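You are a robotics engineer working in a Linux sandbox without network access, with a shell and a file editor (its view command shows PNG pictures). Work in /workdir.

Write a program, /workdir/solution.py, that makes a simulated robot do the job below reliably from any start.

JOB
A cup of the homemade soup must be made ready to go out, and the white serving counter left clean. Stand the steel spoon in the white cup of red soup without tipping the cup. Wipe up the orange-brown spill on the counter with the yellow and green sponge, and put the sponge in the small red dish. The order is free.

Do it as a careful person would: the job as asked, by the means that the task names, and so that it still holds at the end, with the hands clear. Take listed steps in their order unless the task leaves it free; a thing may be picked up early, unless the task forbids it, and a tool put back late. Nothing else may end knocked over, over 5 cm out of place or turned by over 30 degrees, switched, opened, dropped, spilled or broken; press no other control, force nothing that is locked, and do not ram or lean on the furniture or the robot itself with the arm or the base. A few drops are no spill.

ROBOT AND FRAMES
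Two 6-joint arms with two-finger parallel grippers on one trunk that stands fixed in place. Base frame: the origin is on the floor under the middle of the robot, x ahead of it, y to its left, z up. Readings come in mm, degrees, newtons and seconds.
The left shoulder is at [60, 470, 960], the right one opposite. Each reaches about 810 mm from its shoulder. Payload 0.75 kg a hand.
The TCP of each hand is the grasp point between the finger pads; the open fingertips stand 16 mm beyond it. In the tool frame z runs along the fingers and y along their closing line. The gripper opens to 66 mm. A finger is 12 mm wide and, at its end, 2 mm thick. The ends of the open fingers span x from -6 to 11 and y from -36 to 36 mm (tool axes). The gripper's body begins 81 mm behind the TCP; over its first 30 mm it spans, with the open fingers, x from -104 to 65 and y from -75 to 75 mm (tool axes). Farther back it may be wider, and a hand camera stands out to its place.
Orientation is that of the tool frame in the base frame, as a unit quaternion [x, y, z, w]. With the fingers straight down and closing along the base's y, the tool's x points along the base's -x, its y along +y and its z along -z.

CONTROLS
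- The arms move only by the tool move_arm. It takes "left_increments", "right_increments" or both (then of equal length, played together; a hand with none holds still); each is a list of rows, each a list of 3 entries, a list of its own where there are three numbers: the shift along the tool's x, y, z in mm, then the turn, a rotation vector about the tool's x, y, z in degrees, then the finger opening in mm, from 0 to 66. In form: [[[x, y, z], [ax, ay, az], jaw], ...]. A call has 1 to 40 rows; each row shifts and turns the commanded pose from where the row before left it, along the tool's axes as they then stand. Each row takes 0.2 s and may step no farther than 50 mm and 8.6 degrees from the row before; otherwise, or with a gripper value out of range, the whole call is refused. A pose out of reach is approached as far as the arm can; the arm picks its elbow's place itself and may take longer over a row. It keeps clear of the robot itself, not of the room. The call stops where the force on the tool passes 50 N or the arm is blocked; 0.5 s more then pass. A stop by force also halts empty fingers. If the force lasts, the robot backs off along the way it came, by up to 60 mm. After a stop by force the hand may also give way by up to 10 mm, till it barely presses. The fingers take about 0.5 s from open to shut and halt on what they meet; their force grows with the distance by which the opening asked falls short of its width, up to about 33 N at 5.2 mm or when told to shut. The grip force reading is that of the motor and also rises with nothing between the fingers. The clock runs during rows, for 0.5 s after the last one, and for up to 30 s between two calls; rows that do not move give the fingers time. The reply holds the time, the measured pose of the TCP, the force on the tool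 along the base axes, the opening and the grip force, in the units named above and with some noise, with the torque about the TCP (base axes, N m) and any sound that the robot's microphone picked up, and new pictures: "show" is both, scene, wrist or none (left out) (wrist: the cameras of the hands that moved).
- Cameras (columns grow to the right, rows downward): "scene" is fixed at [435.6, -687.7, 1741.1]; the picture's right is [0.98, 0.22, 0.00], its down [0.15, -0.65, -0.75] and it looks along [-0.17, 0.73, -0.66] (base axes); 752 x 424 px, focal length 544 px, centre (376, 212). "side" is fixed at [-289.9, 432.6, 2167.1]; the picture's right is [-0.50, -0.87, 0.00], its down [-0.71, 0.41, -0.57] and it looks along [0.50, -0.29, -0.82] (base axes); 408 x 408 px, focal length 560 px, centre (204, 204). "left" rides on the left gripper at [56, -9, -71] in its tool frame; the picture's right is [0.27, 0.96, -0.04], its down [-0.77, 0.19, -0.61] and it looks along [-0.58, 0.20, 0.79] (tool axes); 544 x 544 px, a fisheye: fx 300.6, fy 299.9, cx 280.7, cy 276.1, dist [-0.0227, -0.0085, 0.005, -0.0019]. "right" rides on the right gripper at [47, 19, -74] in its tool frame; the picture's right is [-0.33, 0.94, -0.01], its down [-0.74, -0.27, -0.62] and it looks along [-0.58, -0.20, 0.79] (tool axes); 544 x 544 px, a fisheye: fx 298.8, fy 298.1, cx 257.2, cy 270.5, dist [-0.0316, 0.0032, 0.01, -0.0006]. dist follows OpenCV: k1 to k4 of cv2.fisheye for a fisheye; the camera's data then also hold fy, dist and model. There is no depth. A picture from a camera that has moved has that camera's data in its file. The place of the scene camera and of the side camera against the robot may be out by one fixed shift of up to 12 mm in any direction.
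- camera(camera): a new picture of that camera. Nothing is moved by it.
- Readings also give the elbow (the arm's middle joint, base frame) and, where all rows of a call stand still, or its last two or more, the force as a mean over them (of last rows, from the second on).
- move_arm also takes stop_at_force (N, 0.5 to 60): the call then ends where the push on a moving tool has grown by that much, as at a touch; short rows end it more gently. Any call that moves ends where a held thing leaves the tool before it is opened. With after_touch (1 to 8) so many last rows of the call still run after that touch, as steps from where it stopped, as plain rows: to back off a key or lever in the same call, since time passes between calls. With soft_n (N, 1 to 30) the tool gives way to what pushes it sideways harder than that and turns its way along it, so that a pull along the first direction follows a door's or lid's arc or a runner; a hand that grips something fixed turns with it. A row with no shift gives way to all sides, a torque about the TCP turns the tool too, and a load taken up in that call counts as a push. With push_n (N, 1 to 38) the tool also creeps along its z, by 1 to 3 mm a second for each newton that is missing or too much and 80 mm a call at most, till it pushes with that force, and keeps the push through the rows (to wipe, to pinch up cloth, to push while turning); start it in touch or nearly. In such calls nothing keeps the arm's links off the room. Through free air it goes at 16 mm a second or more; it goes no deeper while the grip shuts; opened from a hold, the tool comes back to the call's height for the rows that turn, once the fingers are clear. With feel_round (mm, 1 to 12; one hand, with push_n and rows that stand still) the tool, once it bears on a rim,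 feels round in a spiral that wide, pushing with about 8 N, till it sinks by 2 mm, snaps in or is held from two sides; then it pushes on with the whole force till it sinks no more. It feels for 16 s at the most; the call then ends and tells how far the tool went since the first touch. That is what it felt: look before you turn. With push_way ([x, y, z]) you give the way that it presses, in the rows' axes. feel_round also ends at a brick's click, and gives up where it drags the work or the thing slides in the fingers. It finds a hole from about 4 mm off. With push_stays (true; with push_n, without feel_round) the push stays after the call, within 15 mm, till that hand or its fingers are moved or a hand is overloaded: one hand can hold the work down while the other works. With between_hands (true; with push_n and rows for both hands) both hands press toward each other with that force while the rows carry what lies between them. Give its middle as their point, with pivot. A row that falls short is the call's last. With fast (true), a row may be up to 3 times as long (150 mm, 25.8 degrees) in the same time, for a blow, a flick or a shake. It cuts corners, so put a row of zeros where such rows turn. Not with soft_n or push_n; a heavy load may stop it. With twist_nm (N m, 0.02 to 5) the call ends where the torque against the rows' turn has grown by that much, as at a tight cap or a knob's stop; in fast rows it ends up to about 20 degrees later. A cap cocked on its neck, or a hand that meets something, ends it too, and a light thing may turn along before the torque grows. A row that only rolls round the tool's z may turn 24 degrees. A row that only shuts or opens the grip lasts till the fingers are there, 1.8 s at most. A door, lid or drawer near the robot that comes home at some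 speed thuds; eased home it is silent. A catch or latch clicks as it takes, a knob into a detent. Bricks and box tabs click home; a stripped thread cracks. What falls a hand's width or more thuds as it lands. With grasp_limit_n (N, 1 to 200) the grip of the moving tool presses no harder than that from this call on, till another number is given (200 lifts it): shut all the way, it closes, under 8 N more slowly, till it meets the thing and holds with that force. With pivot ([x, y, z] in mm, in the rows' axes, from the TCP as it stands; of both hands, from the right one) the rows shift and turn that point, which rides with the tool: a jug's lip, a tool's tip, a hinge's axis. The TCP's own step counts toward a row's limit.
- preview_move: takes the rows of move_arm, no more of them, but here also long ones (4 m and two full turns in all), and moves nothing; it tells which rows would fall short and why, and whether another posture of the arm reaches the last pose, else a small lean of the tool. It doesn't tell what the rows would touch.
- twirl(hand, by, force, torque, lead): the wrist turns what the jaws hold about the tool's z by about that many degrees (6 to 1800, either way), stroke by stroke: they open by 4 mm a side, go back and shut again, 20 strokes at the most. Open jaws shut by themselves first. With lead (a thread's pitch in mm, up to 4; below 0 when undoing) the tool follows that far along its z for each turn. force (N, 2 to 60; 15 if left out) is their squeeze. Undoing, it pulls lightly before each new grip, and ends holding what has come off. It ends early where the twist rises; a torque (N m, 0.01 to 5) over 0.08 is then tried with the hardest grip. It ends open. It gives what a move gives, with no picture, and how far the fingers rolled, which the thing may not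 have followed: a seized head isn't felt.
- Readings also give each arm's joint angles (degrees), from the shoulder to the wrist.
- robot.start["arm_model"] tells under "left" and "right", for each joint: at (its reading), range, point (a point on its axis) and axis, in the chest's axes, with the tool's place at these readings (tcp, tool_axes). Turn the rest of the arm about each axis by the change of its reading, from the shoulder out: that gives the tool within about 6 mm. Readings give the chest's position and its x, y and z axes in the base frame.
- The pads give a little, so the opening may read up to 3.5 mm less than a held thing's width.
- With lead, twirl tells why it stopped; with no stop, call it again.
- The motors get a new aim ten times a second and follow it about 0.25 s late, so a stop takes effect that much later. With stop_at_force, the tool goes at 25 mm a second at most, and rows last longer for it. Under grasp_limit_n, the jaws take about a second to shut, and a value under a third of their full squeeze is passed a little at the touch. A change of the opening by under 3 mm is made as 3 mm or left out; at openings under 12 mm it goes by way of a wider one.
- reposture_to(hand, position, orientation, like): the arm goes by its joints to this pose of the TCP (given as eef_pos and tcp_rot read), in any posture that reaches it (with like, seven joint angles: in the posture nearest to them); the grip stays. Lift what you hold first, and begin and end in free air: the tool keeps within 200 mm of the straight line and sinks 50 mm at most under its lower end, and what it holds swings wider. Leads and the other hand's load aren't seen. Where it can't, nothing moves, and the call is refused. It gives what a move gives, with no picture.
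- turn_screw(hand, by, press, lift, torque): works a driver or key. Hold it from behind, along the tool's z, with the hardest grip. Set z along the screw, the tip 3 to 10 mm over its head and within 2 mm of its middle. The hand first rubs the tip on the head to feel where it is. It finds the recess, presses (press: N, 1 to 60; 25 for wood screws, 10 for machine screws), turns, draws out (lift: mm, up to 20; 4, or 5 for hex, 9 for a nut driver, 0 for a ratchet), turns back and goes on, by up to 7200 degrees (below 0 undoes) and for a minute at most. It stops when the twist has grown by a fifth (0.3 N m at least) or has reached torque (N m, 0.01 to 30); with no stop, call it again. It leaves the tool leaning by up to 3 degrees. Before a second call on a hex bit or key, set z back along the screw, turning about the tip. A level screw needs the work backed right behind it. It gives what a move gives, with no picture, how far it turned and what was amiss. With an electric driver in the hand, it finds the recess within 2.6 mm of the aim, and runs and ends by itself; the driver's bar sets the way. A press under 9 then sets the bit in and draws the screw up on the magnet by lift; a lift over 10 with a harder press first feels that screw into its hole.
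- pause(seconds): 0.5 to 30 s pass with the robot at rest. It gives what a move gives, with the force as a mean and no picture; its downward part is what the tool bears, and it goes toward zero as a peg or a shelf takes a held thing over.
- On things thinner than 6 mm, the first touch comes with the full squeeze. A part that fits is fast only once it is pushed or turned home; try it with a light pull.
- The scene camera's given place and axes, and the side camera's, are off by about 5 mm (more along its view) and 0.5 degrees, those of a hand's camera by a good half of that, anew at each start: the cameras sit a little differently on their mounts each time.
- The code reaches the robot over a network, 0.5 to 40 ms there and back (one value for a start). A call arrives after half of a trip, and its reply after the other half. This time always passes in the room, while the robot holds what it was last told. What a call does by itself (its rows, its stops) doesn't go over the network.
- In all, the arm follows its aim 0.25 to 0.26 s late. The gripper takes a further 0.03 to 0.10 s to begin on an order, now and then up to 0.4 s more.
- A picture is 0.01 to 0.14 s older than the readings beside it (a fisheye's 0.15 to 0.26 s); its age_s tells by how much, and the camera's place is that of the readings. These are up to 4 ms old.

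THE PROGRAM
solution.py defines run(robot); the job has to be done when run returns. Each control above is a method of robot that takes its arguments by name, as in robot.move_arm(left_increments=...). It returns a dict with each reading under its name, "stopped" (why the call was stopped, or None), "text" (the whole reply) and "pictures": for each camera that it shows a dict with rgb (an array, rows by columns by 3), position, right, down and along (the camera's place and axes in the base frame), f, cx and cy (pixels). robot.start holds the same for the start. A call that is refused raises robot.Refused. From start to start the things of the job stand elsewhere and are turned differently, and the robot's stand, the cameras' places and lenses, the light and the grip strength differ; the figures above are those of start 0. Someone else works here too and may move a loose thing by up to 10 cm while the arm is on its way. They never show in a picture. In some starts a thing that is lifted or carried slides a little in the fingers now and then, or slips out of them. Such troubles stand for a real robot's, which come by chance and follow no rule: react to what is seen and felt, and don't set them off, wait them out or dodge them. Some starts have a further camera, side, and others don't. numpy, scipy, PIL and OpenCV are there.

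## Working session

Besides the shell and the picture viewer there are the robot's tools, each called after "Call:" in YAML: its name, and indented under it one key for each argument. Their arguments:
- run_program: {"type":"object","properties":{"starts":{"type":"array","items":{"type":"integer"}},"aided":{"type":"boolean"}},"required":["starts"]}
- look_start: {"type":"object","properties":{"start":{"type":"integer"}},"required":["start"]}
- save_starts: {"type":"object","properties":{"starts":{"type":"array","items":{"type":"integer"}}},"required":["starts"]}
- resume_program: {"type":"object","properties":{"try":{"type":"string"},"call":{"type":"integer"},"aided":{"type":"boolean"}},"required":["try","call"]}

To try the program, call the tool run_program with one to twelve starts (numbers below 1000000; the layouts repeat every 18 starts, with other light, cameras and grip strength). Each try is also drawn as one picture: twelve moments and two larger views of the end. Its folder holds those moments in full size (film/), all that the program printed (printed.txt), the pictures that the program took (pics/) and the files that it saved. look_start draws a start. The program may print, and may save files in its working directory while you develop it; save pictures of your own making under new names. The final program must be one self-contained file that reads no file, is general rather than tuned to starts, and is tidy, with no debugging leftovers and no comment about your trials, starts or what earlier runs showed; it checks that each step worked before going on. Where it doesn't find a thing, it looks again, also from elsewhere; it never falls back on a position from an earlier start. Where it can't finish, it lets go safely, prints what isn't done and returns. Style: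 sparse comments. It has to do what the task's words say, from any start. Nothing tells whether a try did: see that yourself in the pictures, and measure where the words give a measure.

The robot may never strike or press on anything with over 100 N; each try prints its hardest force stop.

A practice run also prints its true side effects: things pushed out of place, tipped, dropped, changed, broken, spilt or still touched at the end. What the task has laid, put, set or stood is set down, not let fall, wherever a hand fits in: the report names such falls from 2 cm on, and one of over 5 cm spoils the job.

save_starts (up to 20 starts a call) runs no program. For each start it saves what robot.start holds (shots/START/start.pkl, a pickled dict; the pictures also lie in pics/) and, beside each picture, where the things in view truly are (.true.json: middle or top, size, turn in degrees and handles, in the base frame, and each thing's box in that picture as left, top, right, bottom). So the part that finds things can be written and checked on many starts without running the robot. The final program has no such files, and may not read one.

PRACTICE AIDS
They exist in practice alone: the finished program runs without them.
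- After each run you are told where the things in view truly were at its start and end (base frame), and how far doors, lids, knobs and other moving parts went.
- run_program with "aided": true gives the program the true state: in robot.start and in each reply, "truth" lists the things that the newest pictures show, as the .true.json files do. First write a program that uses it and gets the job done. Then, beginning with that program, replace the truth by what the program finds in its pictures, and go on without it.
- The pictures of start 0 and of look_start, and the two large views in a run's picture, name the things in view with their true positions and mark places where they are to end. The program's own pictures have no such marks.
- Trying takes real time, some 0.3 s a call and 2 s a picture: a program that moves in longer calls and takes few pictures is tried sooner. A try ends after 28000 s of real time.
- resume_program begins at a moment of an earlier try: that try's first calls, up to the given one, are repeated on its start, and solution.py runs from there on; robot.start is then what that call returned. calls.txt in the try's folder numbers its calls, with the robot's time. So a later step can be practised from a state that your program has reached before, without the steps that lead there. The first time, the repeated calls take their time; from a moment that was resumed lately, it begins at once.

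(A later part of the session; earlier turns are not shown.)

```bash
cd /workdir && cat src/30_find.py src/40_scene.py
```

```text
# ---------------------------------------------------------------- finding things

SPONGE = Slab(None, 0.0, None, (95.0, 65.0), 8.0, 31.0)
DISH = Slab(None, 0.0, None, (143.0, 98.0), 20.0, 12.5)
SOUP = Soup(None, 0.0, None, (76.5, 81.7), 0.0, 36.0)
SPOON_LENGTH = 177.0
SPOON_FIELD = 112


@dataclass
class Spoon:
    centre: np.ndarray
    yaw: float          # from the handle toward the bowl
    score: float


@dataclass
class Stain:
    centre: np.ndarray
    points: np.ndarray


def extent(points):
    """Middle, yaw and the two sides of the smallest rectangle round some points."""
    (x, y), (a, b), yaw = cv2.minAreaRect(points[:, :2].astype(np.float32))
    return np.array([x, y, points[0, 2]]), yaw if a >= b else yaw + 90, np.array([max(a, b), min(a, b)])


def find_slab(view, model, near, radius, least=0.6):
    """The sponge, dish or soup within radius of a place on the counter, with its outline in pixels."""
    image = balanced(view, near, radius)
    colour = greenness(image) if model.usual == SPONGE.usual else redness(image)
    strength, purity = (0.045, 0.17) if model.usual == SPONGE.usual else (0.18, 0.33)
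    z, best = near[2] + model.height, None
    for mask in blobs((colour > strength) & (colour > purity * image.max(axis=2)), 60):
        mask = ndimage.binary_dilation(mask, iterations=3) & (colour > np.percentile(colour[mask], 35) / 2)
        mask = max(blobs(mask, 1), key=np.sum)
        centre, yaw, size = extent(view.on_plane(border(mask), z))
        r, g, b = np.median(image[mask], axis=0)
        ratio = size / model.usual
        if isinstance(model, Soup):
            right_hue, ratio = g - b > 0.08 * (r - b), np.minimum(ratio * [1, 2], ratio[0])
        else:
            right_hue = model.usual == SPONGE.usual or g - b < 0.12 * (r - b)
        if not right_hue or apart(centre, near) > radius or ratio.min() < least or ratio.max() > 1.45:
            continue
        pixels = free_edge(view, image, mask)
        free = len(pixels) / len(border(mask))
        cost = np.abs(np.log(ratio)).sum() - free + apart(centre, near) / radius / 2
        if free > 0.35 and len(pixels) > 15 and (best is None or cost < best[0]):
            best = cost, replace(model, centre=centre, yaw=yaw, size=size), pixels
    return best and best[1:]


def top_view(view, near, radius, z, cell):
    """The balanced picture laid on a level plane; gives it with the place of every cell."""
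    steps = np.arange(-radius, radius + cell, cell)
    x, y = np.meshgrid(near[0] + steps, near[1] + steps)
    places = np.stack([x, y, np.full_like(x, z)], axis=2)
    pixels = view.project(places.reshape(-1, 3))
    pixels[~view.shows(pixels)] = -10
    return cv2.remap(balanced(view, near, radius), pixels.astype(np.float32).reshape(*x.shape, 2), None,
                     cv2.INTER_LINEAR), places


def background(image, cells):
    return cv2.medianBlur(np.clip(image * 190, 1, 255).astype(np.uint8), int(cells) | 1) / np.float32(190)


def bare(image):
    """Where the colour is that of the bare counter."""
    light = image.max(axis=-1)
    return (light > 0.58) & (light - image.min(axis=-1) < 0.13 * light)


def find_stains(view, near, radius, least):
    """Orange-brown patches of at least so many square mm on the counter, the largest first."""
    cell = 1.0 if radius < 200 else 2.0
    image, places = top_view(view, near, radius + 60, near[2], cell)
    clean = bare(image).astype(np.float32)[..., None]
    window = (int(110 / cell) | 1,) * 2
    white = (cv2.blur(image * clean, window) + 0.01) / (cv2.blur(clean, window)[..., None] + 0.01)
    r, g, b = np.moveaxis(image / white, 2, 0)
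    green = greenness(image) > np.maximum(0.04, 0.17 * image[..., 1])
    yellow = (r - b > 0.25 * r) & (r - g < 0.3 * (r - b)) & ndimage.maximum_filter(green, int(80 / cell))
    tan = (r - b > 0.11 * r) & (r - g > 0.2 * (r - b)) & (r - g < 0.8 * (r - b)) & (g > 0.42)
    tan &= ~ndimage.binary_dilation(ndimage.binary_opening(green | yellow | (redness(image) > 0.3)),
                                    iterations=int(7 / cell))
    stains = []
    for mask in blobs(ndimage.binary_opening(tan), least / cell ** 2):
        ring = ndimage.binary_dilation(mask, iterations=int(8 / cell)) & ~ndimage.binary_dilation(mask, iterations=2)
        points = places[mask]
        if (apart(points.mean(axis=0), near) < radius and clean[ring].mean() > 0.45 and extent(points)[2][0] < 140
                and np.percentile(((r - b) / np.maximum(r, 0.01))[mask], 90) > 0.15):
            stains.append(Stain(extent(points)[0], points))
    return sorted(stains, key=lambda stain: -len(stain.points))


def spoon_height(along):
    return np.interp(along, [-88, -60, 25, 42, 88], [2, 3, 17, 14, 16])


def handle_width(along):
    return np.interp(along, [-83, 30], [11.4, 5.5])


def spoon_parts(yaw, cell, eye):
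    """Masks of the bowl's flanks, the halves of the handle and the bare counter beside these,
    as they appear at half the spoon's height from a place relative to its middle."""
    steps = np.arange(-SPOON_FIELD, SPOON_FIELD + cell, cell)
    x, y = np.meshgrid(steps, steps)
    (c, s, _), height = heading(yaw), 9.0
    for _ in range(4):
        k = (eye[2] - height) / (eye[2] - 9)
        a, b = eye[0] + (x - eye[0]) * k, eye[1] + (y - eye[1]) * k
        u, v = a * c + b * s, b * c - a * s
        height = spoon_height(u)
    bowl, handle = np.hypot(u - 65, v) - 23, np.hypot(u - np.clip(u, -83, 42), v) - handle_width(u) / 2
    gap = np.minimum(bowl, handle)
    beside = (gap > 2 + cell) & (gap < 13)
    parts = ((bowl < 0) & (v > 8), (bowl < 0) & (v < -8), (handle < 0) & (u < -25), (handle < 0) & (u >= -25),
             beside & (u > 35), beside & (u <= 35))
    return [(part / part.sum()).astype(np.float32) for part in parts]


def find_spoon(view, near, radius):
    """The spoon, by its shape in the glints and dark lines that steel makes on the plain counter."""
    cell = 2.0
    image, places = top_view(view, near, radius + SPOON_FIELD, near[2] + 9, cell)
    plain = background(image, 70 / cell)
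    grey = image.mean(axis=2) / plain.mean(axis=2)
    detail = cv2.GaussianBlur(np.abs(grey - cv2.GaussianBlur(grey, (0, 0), 3.5 / cell)), (0, 0), 1.2 / cell)
    marks = np.clip(np.maximum((detail - 0.012) / 0.05, (np.abs(grey - 1) - 0.15) / 0.2), 0, 1).astype(np.float32)
    foreign = ~bare(plain) | (np.ptp(image / plain, axis=2) > 0.2) | (image.max(axis=2) == 0)
    foreign |= ndimage.binary_opening(image.max(axis=2) < 0.4, np.ones((int(26 / cell),) * 2))
    steel, cluttered = marks * ~foreign, np.where(foreign, np.float32(0.7), marks)
    best, eye, half = None, view.pose()[0] - near, int(SPOON_FIELD / cell)
    for yaw in np.arange(0, 360, 5.0):
        left, right, end, neck, round_bowl, round_handle = (
            cv2.matchTemplate(source, part, cv2.TM_CCORR)
            for source, part in zip([steel] * 4 + [cluttered] * 2, spoon_parts(yaw, cell, eye)))
        parts = np.array([np.minimum(left, right) - round_bowl, end - round_handle, neck - round_handle])
        score = np.minimum((parts.mean(axis=0) + parts.min(axis=0)) / 2, 1.5 * parts[0])
        i, j = np.unravel_index(np.argmax(score), score.shape)
        if best is None or score[i, j] > best.score:
            best = Spoon(at_height(places[i + half, j + half], near[2]), yaw, score[i, j])
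    return best if best.score > 0.25 else None


def handle_outline(gap):
    """Points so far outside the handle's end and its two sides, from the place under the spoon's middle."""
    u = np.linspace(-80, -30, 14)
    end = [[-83, 0, 2] + heading(a) * (handle_width(-83) / 2 + gap) for a in np.linspace(115, 245, len(u))]
    return np.array([end] + [np.c_[u, side * (handle_width(u) / 2 + gap), spoon_height(u)] for side in (-1, 1)])


def handle_scores(view, places, axes, gap):
    """For each pose of the spoon, how well the picture has edges on the handle's outline and none beside it."""
    grey = view.rgb.mean(axis=2)
    edges = np.clip((np.hypot(*np.gradient(grey / np.percentile(grey, 85))) - 0.01) / 0.03, 0, 1).astype(np.float32)
    outlines = np.array([handle_outline(gap * k) for k in (0, 1, 1.7)])
    points = places[:, None] + outlines.reshape(-1, 3) @ np.swapaxes(axes, -1, -2)
    pixels, shape = view.project(points.reshape(-1, 3)).astype(np.float32), (len(places), *outlines.shape[:3])
    found = cv2.remap(edges, pixels.reshape(len(places), -1, 2), None, cv2.INTER_LINEAR).reshape(shape)
    in_picture = view.shows(pixels, 6).reshape(shape).all(axis=1)
    parts = np.where(in_picture, found[:, 0] - found[:, 1:].mean(axis=1), 0.25).mean(axis=2)
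    return (parts.mean(axis=1) + parts.min(axis=1)) / 2


def trace_spoon(view, near, yaw):
    """The lying spoon's exact place, from a near picture."""
    shifts = np.array(list(product(np.arange(-26, 26.1), np.arange(-18, 18.1), [0])))
    fits = []
    for angle in yaw + np.arange(-9, 9.1):
        axes = turn([0, 0, angle])
        scores = handle_scores(view, near + shifts @ axes.T, axes, 3.3)
        fits.append(Spoon(near + axes @ shifts[scores.argmax()], angle, scores.max()))
    best = max(fits, key=lambda spoon: spoon.score)
    return best if best.score > 0.38 else None


def soup_maps(view, soup):
    """For each pixel, how far outside the expected soup it lies, how purely red and how light it is."""
    image = balanced(view, at_height(soup.centre, soup.counter), 130)
    light = image.max(axis=2)
    origin, axes = view.pose()
    rays = view.rays(np.argwhere(np.ones(light.shape))[:, ::-1]) @ axes.T
    outside = (soup.miss(origin, rays) * norm(soup.centre - origin)).reshape(light.shape)
    return outside, redness(image) / np.maximum(light, 0.05), light


def spoon_in_soup(view, soup):
    """Whether something as slim as the spoon's neck rises out of the soup toward the rim."""
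    outside, purity, _ = soup_maps(view, soup)
    inside = outside < -2.5
    if not inside.any() or np.median(purity[inside]) < 0.33:
        return False
    for mask in blobs(ndimage.binary_closing(inside & (purity < 0.7 * np.median(purity[inside])), iterations=2), 12):
        length, width = extent(view.on_plane(border(mask), soup.centre[2]))[2]
        note("neck", length, width)  #DEV
        if length > 14 and 2 < width < 22 and (ndimage.binary_dilation(mask, iterations=3) & ~inside).any():
            return True
    return False

# ---------------------------------------------------------------- the workplace

MODELS = {"sponge": SPONGE, "dish": DISH, "cup": SOUP}
CLEAR_HEIGHT = 175.0    # over all that stands on the counter
JOINT_DRIFT = np.diag([0.15, 0.4, 0.4, 0.6, 0.8, 0.6]) ** 2


def finger_points(opening, side):
    corners = [[7.5, 0, 16], [-2, 0, 16], [7.5, 2, 16], [-2, 2, 16], [18, 0, -48], [-14, 0, -48], [17, 36, -25],
               [-10, 36, -25], [22, 44, -50], [-14, 44, -50], [20, 0, -80], [20, 44, -80]]
    return (np.array(corners, float) + [0, opening / 2, 0]) * [1, side, 1]


def free_sight(arm, opening, load=()):
    """The pixels of a hand's camera that neither its fingers nor its load cover."""
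    covered = np.zeros(arm.lens.rgb.shape[:2], np.uint8)
    for corners in [finger_points(opening, -1), finger_points(opening, 1), np.array(load)]:
        if len(corners):
            points = (corners[:, None] + corners[None]).reshape(-1, 3) / 2
            cv2.fillConvexPoly(covered, cv2.convexHull(arm.lens.project(points, True).astype(np.int32)), 1)
    return cv2.dilate(covered, np.ones((21, 21))) == 0


def share_seen(arm, free, points, p, R):
    pixels = arm.lens.project((points - p) @ R, in_tool=True)
    return float(np.mean(sample(free, pixels) & arm.lens.shows(pixels, 20)))


def leaning(arm, place, yaw, out=0.0, aside=0.0):
    """An orientation whose fingers lean away from the shoulder and to its left by so much."""
    bearing = yaw_of(place - arm.shoulder)
    return turn(heading(bearing - 90) * out + heading(bearing) * aside) @ facing(yaw)


def upright(arm, place, in_tool, yaw, out=0.0, aside=0.0, room=4.0, slant=np.eye(3)):
    """The least leaning pose that has a place at the given point of the tool frame.

    slant is how the hand is turned against what it holds, which is then what is kept upright."""
    for extra in range(0, 61, 3):
        for swing in (0, -12, 12):
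            R = leaning(arm, place, yaw + swing, out + extra, aside) @ slant
            if arm.margin(place - R @ in_tool, R) > room:
                return place - R @ in_tool, R
    raise Trouble("a place is out of reach")


class Scene:
    """What is known of the counter and the things on it."""

    def __init__(self, robot):
        self.robot = robot
        self.arms = [Arm(robot, "left"), Arm(robot, "right")]
        self.fixed = [name for name in ("scene", "side") if name in robot.start["pictures"]]
        self.level, self.level_doubt = self.arms[0].shoulder[2] - 10, 40.0
        self.things, self.spots, self.searches = {}, [], []
        views = [View(robot.start["pictures"][name]) for name in self.fixed]
        for name in ("sponge", "dish", "cup", "spill", "spoon"):
            self.pick_out(name, views)

    def place(self, name):
        return at_height(self.things[name].centre, self.level)

    def nearest_arm(self, *places):
        return min(self.arms, key=lambda arm: max(apart(arm.shoulder, place) for place in places))

    def overhang(self, point):
        """How far a point lies outside the part of the counter on which things were seen."""
        hull = cv2.convexHull(np.array(self.spots, np.float32)[:, :2].copy())
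        return max(0.0, -cv2.pointPolygonTest(hull, (float(point[0]), float(point[1])), True))

    def pick_out(self, name, views, near=None, radius=650.0):
        """Look for a thing in some pictures and note where it is."""
        if near is None:
            near = np.mean(self.spots, axis=0) if self.spots else [400, 200]
        near, found = at_height(near, self.level), []
        for view in views:
            if name == "spoon":
                found.append(find_spoon(view, near, radius))
            elif name == "spill":
                found += find_stains(view, near, radius, 600)
            else:
                found.append((find_slab(view, MODELS[name], near, radius * 1.15) or [None])[0])
        found = [thing for thing in found if thing and self.plausible(thing.centre)]
        if not found:
            return False
        if name == "spoon":
            found.sort(key=lambda spoon: self.overhang(spoon.centre) / 2500 - spoon.score)
        else:
            if name == "spill":
                found.sort(key=lambda stain: -len(stain.points))
            self.spots.append(found[0].centre)
        self.things[name] = found[0]
        return True

    def plausible(self, place):
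        return apart(self.nearest_arm(place).shoulder, place) < 850 and (len(self.spots) < 4 or self.overhang(place) < 400)

    def fixed_views(self):
        return [View(self.robot.camera(camera=name)["pictures"][name]) for name in self.fixed]

    def park(self, arm):
        home = at_height(arm.shoulder + [240, 0, 0], self.level + 225)
        if norm(arm.p - home) > 60:
            arm.travel(home, facing(0), self.level + CLEAR_HEIGHT)

    def make_room(self, arm):
        for other in self.arms:
            if other is not arm:
                self.park(other)

    def view_of(self, arm, place, distance, yaw=None, out=0.0, aside=0.0, floor=95.0):
        """Bring the empty hand's camera over a place and take a picture."""
        yaw = yaw_of(place - arm.shoulder) if yaw is None else yaw
        p, R = upright(arm, place, [12, 0, distance], yaw, out, aside)
        arm.jaw = OPEN
        arm.travel(p, R, self.level + self.level_doubt + (floor if apart(arm.p, p) < 300 else CLEAR_HEIGHT))
        view = arm.look()
        calibrate(arm, view)
        return view

    def search(self, name, by_hand=False):
        """Find a thing anew: by the fixed cameras, with the arms out of their way, then from the hands."""
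        self.things.pop(name, None)
        if not by_hand:
            if self.pick_out(name, self.fixed_views()):
                return
            self.make_room(None)
            if self.pick_out(name, self.fixed_views()):
                return
        places = [self.place(other) for other in ("cup", "spill", "dish", "sponge", "spoon") if other in self.things]
        for place in places + [at_height([420, y], self.level) for y in (-150, 150, 450)]:
            arm = self.nearest_arm(place)
            self.make_room(arm)
            for swing in (-45, 45):
                view = self.view_of(arm, place, 260, yaw_of(place - arm.shoulder) + swing)
                if self.pick_out(name, [view], place, 320):
                    return
        raise Trouble(f"the {name} is nowhere to be seen")

    def need(self, name):
        if name not in self.things:
            self.searches.append(name)
            self.search(name, by_hand=self.searches.count(name) % 2 == 0)
        return self.place(name)

    def measure(self, arm, name, stations):
        """Measure a thing from some stations, each a distance, a turn and two leans of the hand."""
        self.need(name)
        gauge = Gauge(self, arm, name)
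        for distance, swing, out, aside in stations * 2:
            place = self.things[name].centre
            gauge.add(self.view_of(arm, place, distance + self.level_doubt, yaw_of(place - arm.shoulder) + swing,
                                   out, aside))
            if len(gauge.sightings) >= len(stations):
                return gauge
        del self.things[name]
        raise Trouble(f"the {name} cannot be measured")


class Gauge:
    """Gathers one hand's views of a thing; starts afresh when they show that it has been moved."""

    def __init__(self, scene, arm, name, size=None):
        self.scene, self.arm, self.name, self.sightings = scene, arm, name, []
        self.prior = arm.offsets, arm.doubt + JOINT_DRIFT, (scene.level, scene.level_doubt)
        self.size, self.size_doubt = (np.array(MODELS[name].usual), 0.04) if size is None else (size, 0.01)

    def add(self, view, least=0.45):
        scene, known = self.scene, self.scene.things[self.name]
        found = find_slab(view, MODELS[self.name], scene.place(self.name), 160, least)
        if not found:
            return False
        seen, newest = found[0], [(view, found[1])]
        trials = [(self.sightings[-3:] + newest, known)] if self.sightings else []
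        for sightings, guess in trials + [(newest, seen), (newest, known)]:
            shape, offsets, doubt, miss = fit_shape(sightings, replace(guess, size=self.size), *self.prior,
                                                    self.size_doubt)
            change = offsets - self.prior[0]
            surprise = change @ np.linalg.solve(self.prior[1], change)
            note(self.name, len(sightings), shape.centre, shape.yaw, shape.size, offsets, "miss", miss, surprise)  #DEV
            if miss < 1.6 and surprise < 30:
                self.sightings, scene.things[self.name] = sightings, shape
                self.arm.offsets, self.arm.doubt = offsets, doubt
                scene.level = shape.counter
                scene.level_doubt = min(scene.level_doubt, 12.0 if len(sightings) == 1 else 4.0)
                return True
        return False
```

```bash
cd /workdir && cat src/60_spoon.py src/70_run.py; cat dev/wrap.py build.sh
```

```text
# ---------------------------------------------------------------- the spoon

SPOON_JAW = 34.0
SPOON_SLOPE = 51.0      # a little steeper than it comes to rest in the cup
CUP_RADIUS, CUP_HEIGHT = 48.0, 71.0
OVER_CUP = 85.0         # from the pose for letting go up to where the bowl clears the rim
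STAND_BACK = 35.0       # toward the handle's end, which brings that into the picture


@dataclass
class Hold:
    """How the fingers hold the spoon."""
    along: float        # the pinch, from the spoon's middle toward its bowl
    droop: float        # of the bowl, from the tool's -x toward its z
    depth: float = 7.0  # the pinch on the tool's z

    @property
    def axes(self):
        return turn([0, self.droop - 180, 0])

    def in_tool(self, points):
        pinched = [self.along, 0, spoon_height(self.along)]
        return (np.array(points) - pinched) @ self.axes.T + [PAD_X, 0, self.depth]

    def load(self):
        return self.in_tool([[x, y, z] for x, side in ((-90, 7), (0, 4), (45, 24), (92, 24)) for y in (-side, side)
                             for z in (0, 18)])


class Server:
    """Takes the spoon by its handle and stands it in the cup."""

    def __init__(self, scene):
        self.scene, self.arm = scene, None
        self.held = self.rest = self.cup_size = self.posture = None
        self.askew = self.over_cup = self.done = False

    def undone(self):
        return ["the spoon does not stand in the cup"] * (not self.done)

    def clearance(self, p, R, load=()):
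        """The least distance of the hand and its load from the cup, and of the hand's body from the counter."""
        fingers = np.r_[finger_points(SPOON_JAW, -1), finger_points(SPOON_JAW, 1)]
        corners = np.array([*BODY, *(BODY[:-2] + BODY[2:]) / 2, *fingers, *load])
        points = p + corners @ R.T - self.scene.place("cup")
        from_cup = np.maximum(np.hypot(points[:, 0], points[:, 1]) - CUP_RADIUS, points[:, 2] - CUP_HEIGHT)
        return min(from_cup.min(), points[corners[:, 2] < -20, 2].min())

    def best_release(self, arm, hold):
        """Cost and pose for holding the spoon in the cup, leaning as it will rest; None if out of reach."""
        soup, best = self.scene.things["cup"], None
        scale = soup.scale if self.cup_size is not None else 1.0
        tip = hold.in_tool([SPOON_LENGTH * (scale - 0.5), 0, 9])
        for roll, yaw in product((0, -20, 20, -40, 40, -60, 60, -80, 80), range(0, 360, 15)):
            if best and best[0] < abs(roll) / 10:
                break
            R = turn([0, 0, yaw]) @ turn([0, SPOON_SLOPE, 0]) @ turn([roll, 0, 0]) @ hold.axes.T
            p = soup.centre + heading(yaw) * 14 + UP * (12 - SOUP.height * scale) - R @ tip
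            margin = min(arm.margin(p, R), arm.margin(p + UP * OVER_CUP, R))
            if margin > 4 and self.clearance(p, R) > 6:
                cost = abs(roll) / 10 + max(0, 18 - margin) / 2 + max(0, 16 - self.clearance(p, R)) / 2
                if self.posture is not None and arm is self.arm:
                    cost += norm(turn_of(R @ self.posture.T)) / 15
                if best is None or cost < best[0]:
                    best = cost, p, R
        return best

    def release_pose(self, hold):
        release = self.best_release(self.arm, hold)
        if release is None:
            raise Trouble("the cup is out of reach")
        note("release", release[0], self.arm.joints(*release[1:]))  #DEV
        self.posture = release[2]
        return release[1:]

    def grasp_pose(self, style):
        spoon, (along, pitch, roll) = self.scene.things["spoon"], style
        R = turn(heading(spoon.yaw) * roll) @ facing(spoon.yaw, pitch)
        return self.scene.place("spoon") + heading(spoon.yaw) * along + UP * 9 - R @ [PAD_X, 0, 8], R

    def best_grasp(self, arm):
        """Cost and style of the grasp from which the spoon can best be stood in the cup."""
        back, best = -heading(self.scene.things["spoon"].yaw) * STAND_BACK, (np.inf, None)
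        for along, roll, pitch in product((-20, -35, -50), (0, -8, 8, -16, 16), (0, -10, 10, -20, 20, -30, 30)):
            p, R = self.grasp_pose((along, pitch, roll))
            margin = min(arm.margin(p + shift, R) for shift in (-UP * 15, UP * 30, back + UP * 45))
            clearance = min(self.clearance(p, R), self.clearance(p + back + UP * 25, R))
            cost = (abs(along + 20) / 5 + abs(pitch) / 8 + abs(roll) / 2
                    + max(0, 12 - margin) / 2 + max(0, 20 - clearance) / 2)
            if margin > 3 and clearance > 3 and cost < best[0]:
                release = self.best_release(arm, Hold(along, pitch))
                if release and cost + release[0] < best[0]:
                    best = cost + release[0], (along, pitch, roll)
        return best

    def prepare(self):
        """Choose a hand and measure the cup with it, last of all in the posture for letting go."""
        scene = self.scene
        scene.need("cup"), scene.need("spoon")
        grasps = {arm: self.best_grasp(arm) for arm in scene.arms}
        arm = min(scene.arms, key=lambda arm: (grasps[arm][0], apart(arm.shoulder, scene.place("spoon"))))
        scene.make_room(arm)
        if arm is self.arm and self.cup_size is not None:
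            gauge = Gauge(scene, arm, "cup", self.cup_size)
        else:
            self.arm, self.cup_size, self.posture = arm, None, None
            scene.level_doubt = max(scene.level_doubt, 6.0)
            gauge = scene.measure(arm, "cup", [(160, 0, 10, 0), (130, 40, 25, -15), (130, -30, 15, 22)])
            self.cup_size = scene.things["cup"].size
        hold = Hold(*(grasps[arm][1] or (-20, 0))[:2])
        for height in (OVER_CUP, 45, 45, 45):
            before, (p, R) = scene.place("cup"), self.release_pose(hold)
            arm.jaw = OPEN
            arm.travel(p + UP * height, R, scene.level + 105)
            if not gauge.add(arm.look()):
                break
            if height < OVER_CUP and apart(before, scene.place("cup")) < 6:
                self.cup_size = scene.things["cup"].size
                return
        self.cup_size = None
        raise Trouble("the cup is not where it was seen")

    def spot(self):
        """Find the spoon from two heights; what is not on the counter shows at two places."""
        scene = self.scene
        for distance in (200, 135, 170, 135):
            before, place = scene.things["spoon"], scene.place("spoon")
            view = scene.view_of(self.arm, place - heading(before.yaw) * STAND_BACK, distance, before.yaw)
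            spoon = find_spoon(view, place, 130)
            note("spoon", spoon)  #DEV
            if not spoon:
                break
            scene.things["spoon"] = spoon
            if distance < 200 and apart(before.centre, spoon.centre) + abs(wrap(before.yaw - spoon.yaw)) < 35:
                return
        del scene.things["spoon"]
        raise Trouble("the spoon is not where it was seen")

    def take(self):
        scene, arm = self.scene, self.arm
        self.spot()
        style = self.best_grasp(arm)[1]
        note("style", arm.name, style)  #DEV
        if style is None:
            raise Trouble("the spoon is out of this hand's reach")
        arm.jaw = SPOON_JAW
        for height in (45, 25, 25, 25):
            before, (p, R) = scene.things["spoon"], self.grasp_pose(style)
            p = p - heading(before.yaw) * STAND_BACK + UP * height
            if height > 25:
                arm.travel(p, R, scene.level + 85)
            arm.settle(p, R, 3, 2)
            spoon = trace_spoon(arm.look(), scene.place("spoon"), before.yaw)
            note("spoon", spoon)  #DEV
            if not spoon:
                raise Trouble("the spoon is not under the hand")
            scene.things["spoon"] = spoon
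            if height == 25 and apart(before.centre, spoon.centre) < 7:
                break
        else:
            raise Trouble("the spoon does not stay in its place")
        self.over_cup = False
        scene.spots.append(spoon.centre)
        p, R = self.grasp_pose(style)
        arm.settle(p + UP * 18, R, 2, 3)
        self.touch_down(p, R)
        arm.set_jaw(0, 5)
        note("shut", arm.p - p, arm.opening, scene.level)  #DEV
        depth = (scene.level + spoon_height(style[0]) - arm.tips[2]) / arm.R[2, 2] + TIP
        self.held, self.rest = Hold(*style[:2], np.clip(depth, 5, 13)), (arm.p, arm.R)
        if arm.opening < 5:
            self.held = None
            raise Trouble("the fingers have not caught the handle by its edges")
        arm.rise(30)
        self.regard(arm.look())
        self.draw_in()

    def touch_down(self, p, R):
        """Lower the fingertips until they stop on the counter, and ease the pressure again."""
        arm, stalls = self.arm, 0
        while stalls < 2:
            height, lead = arm.p[2], arm.reading[0][2] - arm.aim[0][2]
            if height < p[2] - 20 or lead > 30:
                raise Trouble("the counter is not felt where it was seen")
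            arm.play([(arm.aim[0] + at_height(0.5 * (p - arm.p), -3), arm.aim[1])], rest=1)
            stalls = stalls + 1 if height - arm.p[2] < 0.6 and height < p[2] + 12 else 0
        self.scene.level = arm.tips[2] - np.abs(arm.R[2, :2]) @ [4.7, arm.opening / 2 + 1]
        self.scene.level_doubt = 2.0
        arm.play([(arm.aim[0] + UP * 3, arm.aim[1])])

    def draw_in(self):
        """Carry the spoon toward the cup, away from the counter's edge, before it is lifted high."""
        arm, (p, R) = self.arm, self.rest
        way = unit(self.scene.place("cup") - self.scene.place("spoon"))
        for _ in range(8):
            further = p + way * 10 + UP * 25
            if self.clearance(further, R, self.held.load()) < 35 or arm.margin(further, R) < 6:
                break
            p = p + way * 10
        self.rest = p, R
        arm.nudge(p + UP * 28, R, step=20)

    def regard(self, view):
        """Check that the spoon is held, and see how far it has swung or slid in the fingers."""
        arm, held = self.arm, self.held
        if arm.opening < 1.2:
            self.held = None
            raise Trouble("the spoon has slipped out")
        changes = np.array(list(product(range(-16, 17), range(-2, 61, 2))))
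        holds = [replace(held, along=held.along + slid, droop=held.droop + swung) for slid, swung in changes]
        scores = handle_scores(view, arm.p + np.array([hold.in_tool([0, 0, 0]) for hold in holds]) @ arm.R.T,
                               arm.R @ np.array([hold.axes for hold in holds]), 1.6)
        best = np.argmax(scores - np.minimum(np.abs(changes) @ [0.003, 0.008], 0.12))
        note("hold", arm.opening, arm.grip, scores[best], holds[best].along, holds[best].droop)  #DEV
        if scores[best] < 0.3 or not 4.5 < arm.opening < 14:
            self.askew = True
            raise Trouble("the spoon sits askew in the fingers")
        self.held = holds[best]

    def lay_down(self):
        """Put the spoon back on the counter. Drawn backward as it sinks, it comes level however it hangs."""
        scene, arm, (p, R) = self.scene, self.arm, self.rest
        spoon, floor = scene.things["spoon"], scene.level + CUP_HEIGHT + 15
        if apart(arm.p, p) > 15:
            hanging = replace(self.held, droop=self.held.droop + 45).load()
            arm.travel(p + heading(spoon.yaw) * 50 + UP * 115, R, floor, [*self.held.load(), *hanging], step=25, swing=6)
            arm.move(p + heading(spoon.yaw) * 10 + UP * 70, R, step=10)
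        arm.settle(p + UP * 2, R, 2, 3)
        spoon.centre = at_height(p, scene.level) - heading(spoon.yaw) * self.held.along
        self.held, self.askew = None, False
        arm.set_jaw(SPOON_JAW, 4)
        arm.rise(90)

    def glance(self, release, earlier):
        """A picture of the soup past the shut fingers, if possible with the hand turned as for letting go."""
        scene, arm = self.scene, self.arm
        soup, load, middle = scene.things["cup"], self.held.load(), self.held.in_tool([0, 0, 9])
        free, best = free_sight(arm, arm.opening, load), None
        turns = [(release, 0.0)] + [(turn([0, 0, a]) @ release, 0.15) for a in (-35, 35)] + [(self.rest[1], 0.25)]
        for (R, cost), distance, yaw, height in product(turns, (40, 80, 120, 160), range(0, 360, 20), (25, 60)):
            p = scene.place("cup") + heading(yaw) * distance - R @ middle
            p[2] = scene.level + CUP_HEIGHT + height - (np.r_[load, BODY] @ R[2]).min()
            if arm.margin(p, R) < 5:
                continue
            sight = p + R @ arm.lens.place - soup.centre
            merit = (share_seen(arm, free, soup.outline(), p, R) - cost - norm(sight) / 1500
                     - 3 * max(0.0, 0.75 - unit(sight)[2]) - max(0.0, scene.overhang(p + R @ middle) - 25) / 120
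                     - sum(max(0.0, 1 - norm(p - other) / 60) * 0.3 for other in earlier))
            if best is None or merit > best[0]:
                best = merit, p, R
        if best is None:
            raise Trouble("there is no place to look from")
        note("glance", best[0], best[1] - soup.centre)  #DEV
        earlier.append(best[1])
        arm.travel(best[1], best[2], scene.level + CUP_HEIGHT + 22, load, step=25, swing=6)
        view = arm.look()
        self.regard(view)
        return view

    def find_cup(self, release):
        """Measure the cup anew with the spoon in the hand; tells how far it is from where it was."""
        scene, stations = self.scene, []
        gauge, first = Gauge(scene, self.arm, "cup", self.cup_size), scene.place("cup")
        for _ in range(6):
            before = scene.place("cup")
            if not gauge.add(self.glance(release, stations), 0.35):
                scene.pick_out("cup", scene.fixed_views())
            elif len(gauge.sightings) >= 2 and apart(before, scene.place("cup")) < 8:
                return apart(first, scene.place("cup"))
        raise Trouble("the cup is not to be seen")

    def soup_below(self, view):
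        """Whether the soup shows between the fingers, round the spoon's bowl, just where it is expected."""
        outside, purity, _ = soup_maps(view, self.scene.things["cup"])
        soup = ndimage.binary_opening((purity > 0.48) & (outside < 70), iterations=2)
        right, wrong = np.sum(soup & (outside < 4)), np.sum(soup & (outside > 8))
        note("below", right, wrong)  #DEV
        return right > 150 and wrong < 0.1 * right

    def stand(self):
        scene, arm, trusted = self.scene, self.arm, False
        for _ in range(5):
            before, (p, R) = self.held, self.release_pose(self.held)
            self.over_cup = True
            arm.travel(p + UP * OVER_CUP, R, scene.level + CUP_HEIGHT + 22, self.held.load(), step=25, swing=6)
            arm.settle(p + UP * OVER_CUP, R, 3, 2)
            view = arm.look()
            self.regard(view)
            if not (self.soup_below(view) or trusted):
                trusted = self.find_cup(R) < 10
            elif self.held.droop - before.droop < 12:
                break
        else:
            raise Trouble("the spoon does not come to hang over the soup")
        p, R = self.release_pose(self.held)
        arm.settle(p + UP * 72, R, 3, 2)
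        for height in (45, 20, 8):
            arm.nudge(p + UP * height, R, step=8)
        arm.settle(p, R, 3, 2)
        truly("down", arm.p + arm.R @ self.held.in_tool([0, 0, 9]) - scene.place("cup"), np.degrees(np.arccos((arm.R @ self.held.axes)[2, 2])))  #DEV
        arm.set_jaw(18, 3)
        arm.set_jaw(SPOON_JAW, 3)
        self.held = None
        arm.play([(arm.aim[0] - R[:, 2] * 55 + UP * 10, arm.aim[1])], step=8)
        truly("away")  #DEV
        arm.rise(60)

    def is_standing(self):
        scene, arm = self.scene, self.arm
        for swing, out in ((0, 0), (60, 10), (-60, 20)):
            gauge, place = Gauge(scene, arm, "cup", self.cup_size), scene.things["cup"].centre
            view = scene.view_of(arm, place, 185, yaw_of(place - arm.shoulder) + swing, out, floor=CLEAR_HEIGHT)
            self.done = gauge.add(view) and spoon_in_soup(view, scene.things["cup"])
            if self.done:
                return True
        scene.things.pop("spoon", None)
        return False

    def work(self):
        if self.held and self.askew:
            self.lay_down()
        elif not self.held and self.over_cup and self.is_standing():
            return
        if not self.held:
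            self.prepare()
            self.take()
        self.stand()
        if not self.is_standing():
            raise Trouble("the spoon is not seen in the cup")

    def back_off(self):
        if not self.held:
            self.arm.set_jaw(max(self.arm.jaw, SPOON_JAW))
        if not self.askew:
            self.arm.rise(np.clip(self.scene.level + 200 - self.arm.p[2], 0, 90))

    def let_go(self):
        if self.held:
            self.lay_down()


# ---------------------------------------------------------------- the job

def run(robot):
    def attempt(step, *arguments):
        try:
            step(*arguments)
        except (Trouble, robot.Refused) as trouble:
            print("Trouble:", trouble)
            return False
        return True

    def carry_out(job):
        for _ in range(10):
            if attempt(job.work):
                return
            if job.arm:
                attempt(job.back_off)
                if job.arm.knocks > 2:
                    break
        if job.arm:
            job.arm.knocks = 0
            if not attempt(job.let_go):
                attempt(job.arm.set_jaw, OPEN)
                attempt(job.arm.rise, 60)

    scene = Scene(robot)
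    jobs = Wiper(scene), Server(scene)
    for job in jobs:
        carry_out(job)
    for arm in scene.arms:
        attempt(scene.park, arm)
    undone = [part for job in jobs for part in job.undone()]
    print("Not done: " + "; ".join(undone) if undone else "The job is done.")


# ======== development wrapper
import pickle as _pk
np.set_printoptions(precision=1, suppress=True, linewidth=200)
_run = run
class _Spy:
    def __init__(s, robot):
        s._r, s.start, s.Refused, s.log, s.truth = robot, robot.start, robot.Refused, [('start', {}, robot.start)], {}
        s._t(robot.start)
    def _t(s, r):
        for t in r.get('truth') or []:
            if 'top' not in t: s.truth[t['name']] = t
    def __getattr__(s, n):
        f = getattr(s._r, n)
        def g(**k):
            r = f(**k); s.log.append((n, k, r)); s._t(r)
            if r.get('stopped'): print('  [%d %s]' % (len(s.log) - 1, r['stopped'][11:].split(';')[0]))
            for l in r['text'].split('\n'):
                if any(w in l for w in ('sound', 'heard', 'short', 'reach')): print('  [call %d: %s]' % (len(s.log) - 1, l[:200]))
            return r
        return g
def run(robot):
    global SPY
    SPY = _Spy(robot)
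    try: _run(SPY)
    finally: _pk.dump(SPY.log, open('log.pkl', 'wb'))
def _f(x):
    if isinstance(x, (float, np.floating)): return '%.2f' % x if abs(x) < 10 else '%.1f' % x
    if isinstance(x, np.ndarray): return '[' + ' '.join('%.1f' % v for v in x.ravel()) + ']'
    if isinstance(x, (list, tuple)): return '(' + ' '.join(map(_f, x)) + ')'
    if isinstance(x, Spoon): return _f((x.centre, x.yaw, x.score))
    return str(x)
_NOTES = open('notes.txt', 'w')
_print = print
def print(*a):
    _print(*a, file=_NOTES, flush=True)
    if not str(a[0]).startswith('  ['): _print(*a)
def note(*a): _print(len(SPY.log) - 1, *map(_f, a), file=_NOTES, flush=True)
def truly(tag, *a):
    if not SPY.truth: return
    for c in ('scene', 'side'):
        if c in SPY.start['pictures']: SPY.camera(camera=c)
    t, c = SPY.truth.get('soup spoon'), SPY.truth.get('soup cup')
    if t and c: note('TRUE', tag, np.array(t['centre']) - at_height(c['centre'], c['foot_top_z'][0]), t['yaw'], t['tilt'], 'believed', *a)
def truly_sponge(tag, *a):
    if not SPY.truth: return
    SPY.camera(camera='left')
    t = SPY.truth['sponge']; d = np.array(SPY.truth['red sponge dish']['centre']); note('TRUE', tag, t['centre'] - d, t['top_z'] - d[2], d, *a)
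#!/bin/bash
cd /workdir
if [ "$1" = final ]; then cat src/*.py | grep -v '#DEV' > solution.py; else cat src/*.py $1 dev/wrap.py > solution.py; fi
python3 -m py_compile solution.py
```

```bash
cd /workdir && ls runs | tail -15; sed -n 1,200p runs/032_start0/notes.txt | grep -v '^  \[' | sed -n 20,60p | cut -c1-200
```

```text
031_start7
031_start8
031_start9
032_start0
032_start1
032_start10
032_start11
032_start13
032_start15
032_start16
032_start2
032_start3
032_start4
032_start8
032_start9
61 w [3.3 39.2 -1.2] 7.00
62 w [-22.5 25.4 -0.6] 7.00
63 w [-35.3 -2.2 1.2] 7.10
64 w [-24.7 -24.9 0.4] 7.10
65 w [-3.3 -35.8 0.4] 6.90
66 w [23.3 -23.9 0.3] 7.80
67 w [31.1 -1.6 -0.8] 7.50
69 glance 0.57
72 stains ()
72 glance 0.61
75 dish 1 [381.2 412.6 966.1] 37.7 [140.9 96.6] [-0.0 -0.1 -0.1 3.7 -1.6 0.8] miss 0.58 0.26
94 TRUE lifted [-5.0 -2.0 22.0] 40.0 [378.0 403.0 957.0] [0.3 0.4 2.9]
98 top [-3.6 -0.4 15.3] 30.8 [0.1 0.2 0.3]
99 TRUE left [-7.0 -4.0 13.0] 29.0 [378.0 403.0 957.0] [-0.4 0.1 11.4]
103 in dish [-4.6 -3.5 22.7] -15.1
106 stains ()
111 cup 1 [512.1 -64.2 991.3] 143.6 [77.3 81.9] [-0.0 0.2 0.0 -1.0 -1.5 -0.4] miss 0.55 0.37
114 cup 2 [502.8 -59.5 991.6] 143.6 [77.6 81.7] [-0.0 -0.2 -0.0 0.6 -0.7 -3.1] miss 0.72 1.13
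117 cup 3 [500.1 -59.4 989.1] 143.6 [77.6 82.0] [-0.0 -0.4 -0.2 1.2 0.3 -3.3] miss 0.85 1.49
117 release 0.66 [45.8 29.5 63.6 -20.9 38.8 -151.1]
120 cup 4 [504.9 -55.8 985.4] 143.6 [80.2 84.2] [0.0 -0.3 0.1 1.1 -0.5 -3.1] miss 5.71 1.25
120 cup 1 [493.3 -58.3 989.0] 87.3 [76.2 81.5] [-0.0 0.1 0.3 1.5 2.5 0.5] miss 4.62 1.01
120 cup 1 [493.3 -58.3 989.0] 143.6 [76.2 81.5] [-0.0 0.1 0.3 1.5 2.5 0.5] miss 4.62 1.01
Trouble: the cup is not where it was seen
125 cup 1 [501.5 -59.0 990.8] 146.0 [77.5 82.0] [-0.0 -0.4 -0.1 1.0 -0.3 -3.5] miss 0.71 0.36
128 cup 2 [500.1 -58.4 991.8] 146.0 [78.1 82.3] [-0.0 -0.5 -0.0 1.2 -0.3 -3.8] miss 0.82 0.49
131 cup 3 [499.8 -59.1 989.8] 146.0 [78.1 82.3] [-0.0 -0.5 -0.1 1.3 0.2 -3.6] miss 0.89 0.10
131 release 0.59 [45.9 29.8 63.1 -20.9 39.2 -150.9]
134 cup 4 [503.6 -55.3 986.4] 146.0 [80.9 84.8] [0.0 -0.5 0.2 1.3 -0.4 -3.6] miss 7.52 0.36
134 cup 1 [502.8 -57.1 993.8] 86.0 [78.2 83.2] [-0.0 0.0 0.2 1.3 0.4 -3.5] miss 6.58 1.07
134 cup 1 [502.8 -57.1 993.8] 146.0 [78.2 83.2] [-0.0 0.0 0.2 1.3 0.4 -3.5] miss 6.58 1.07
Trouble: the cup is not where it was seen
139 cup 1 [500.4 -58.9 991.4] 148.5 [77.5 82.0] [-0.0 -0.5 -0.0 1.2 -0.2 -3.7] miss 0.63 0.20
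142 cup 2 [500.3 -58.8 992.3] 148.5 [78.1 82.2] [-0.0 -0.6 0.0 1.2 -0.3 -3.8] miss 0.70 0.41
145 cup 3 [499.5 -59.6 989.8] 148.5 [77.6 82.1] [-0.1 -0.5 0.0 1.3 0.2 -3.5] miss 0.79 0.02
145 release 0.57 [45.9 29.6 63.5 -21.0 39.0 -150.9]
148 cup 4 [503.8 -56.0 985.4] 148.5 [80.3 84.8] [-0.0 -0.4 0.0 1.3 -0.2 -3.2] miss 5.55 0.43
148 cup 1 [504.2 -59.1 991.9] 85.9 [77.4 82.5] [-0.0 -0.3 0.1 1.4 0.3 -3.6] miss 4.98 0.31
148 cup 1 [504.2 -59.1 991.9] 148.5 [77.4 82.5] [-0.0 -0.3 0.1 1.4 0.3 -3.6] miss 4.98 0.31
Trouble: the cup is not where it was seen
153 cup 1 [501.1 -59.2 991.6] 148.7 [77.4 82.1] [-0.1 -0.5 0.1 1.1 -0.3 -3.7] miss 0.67 0.34
```

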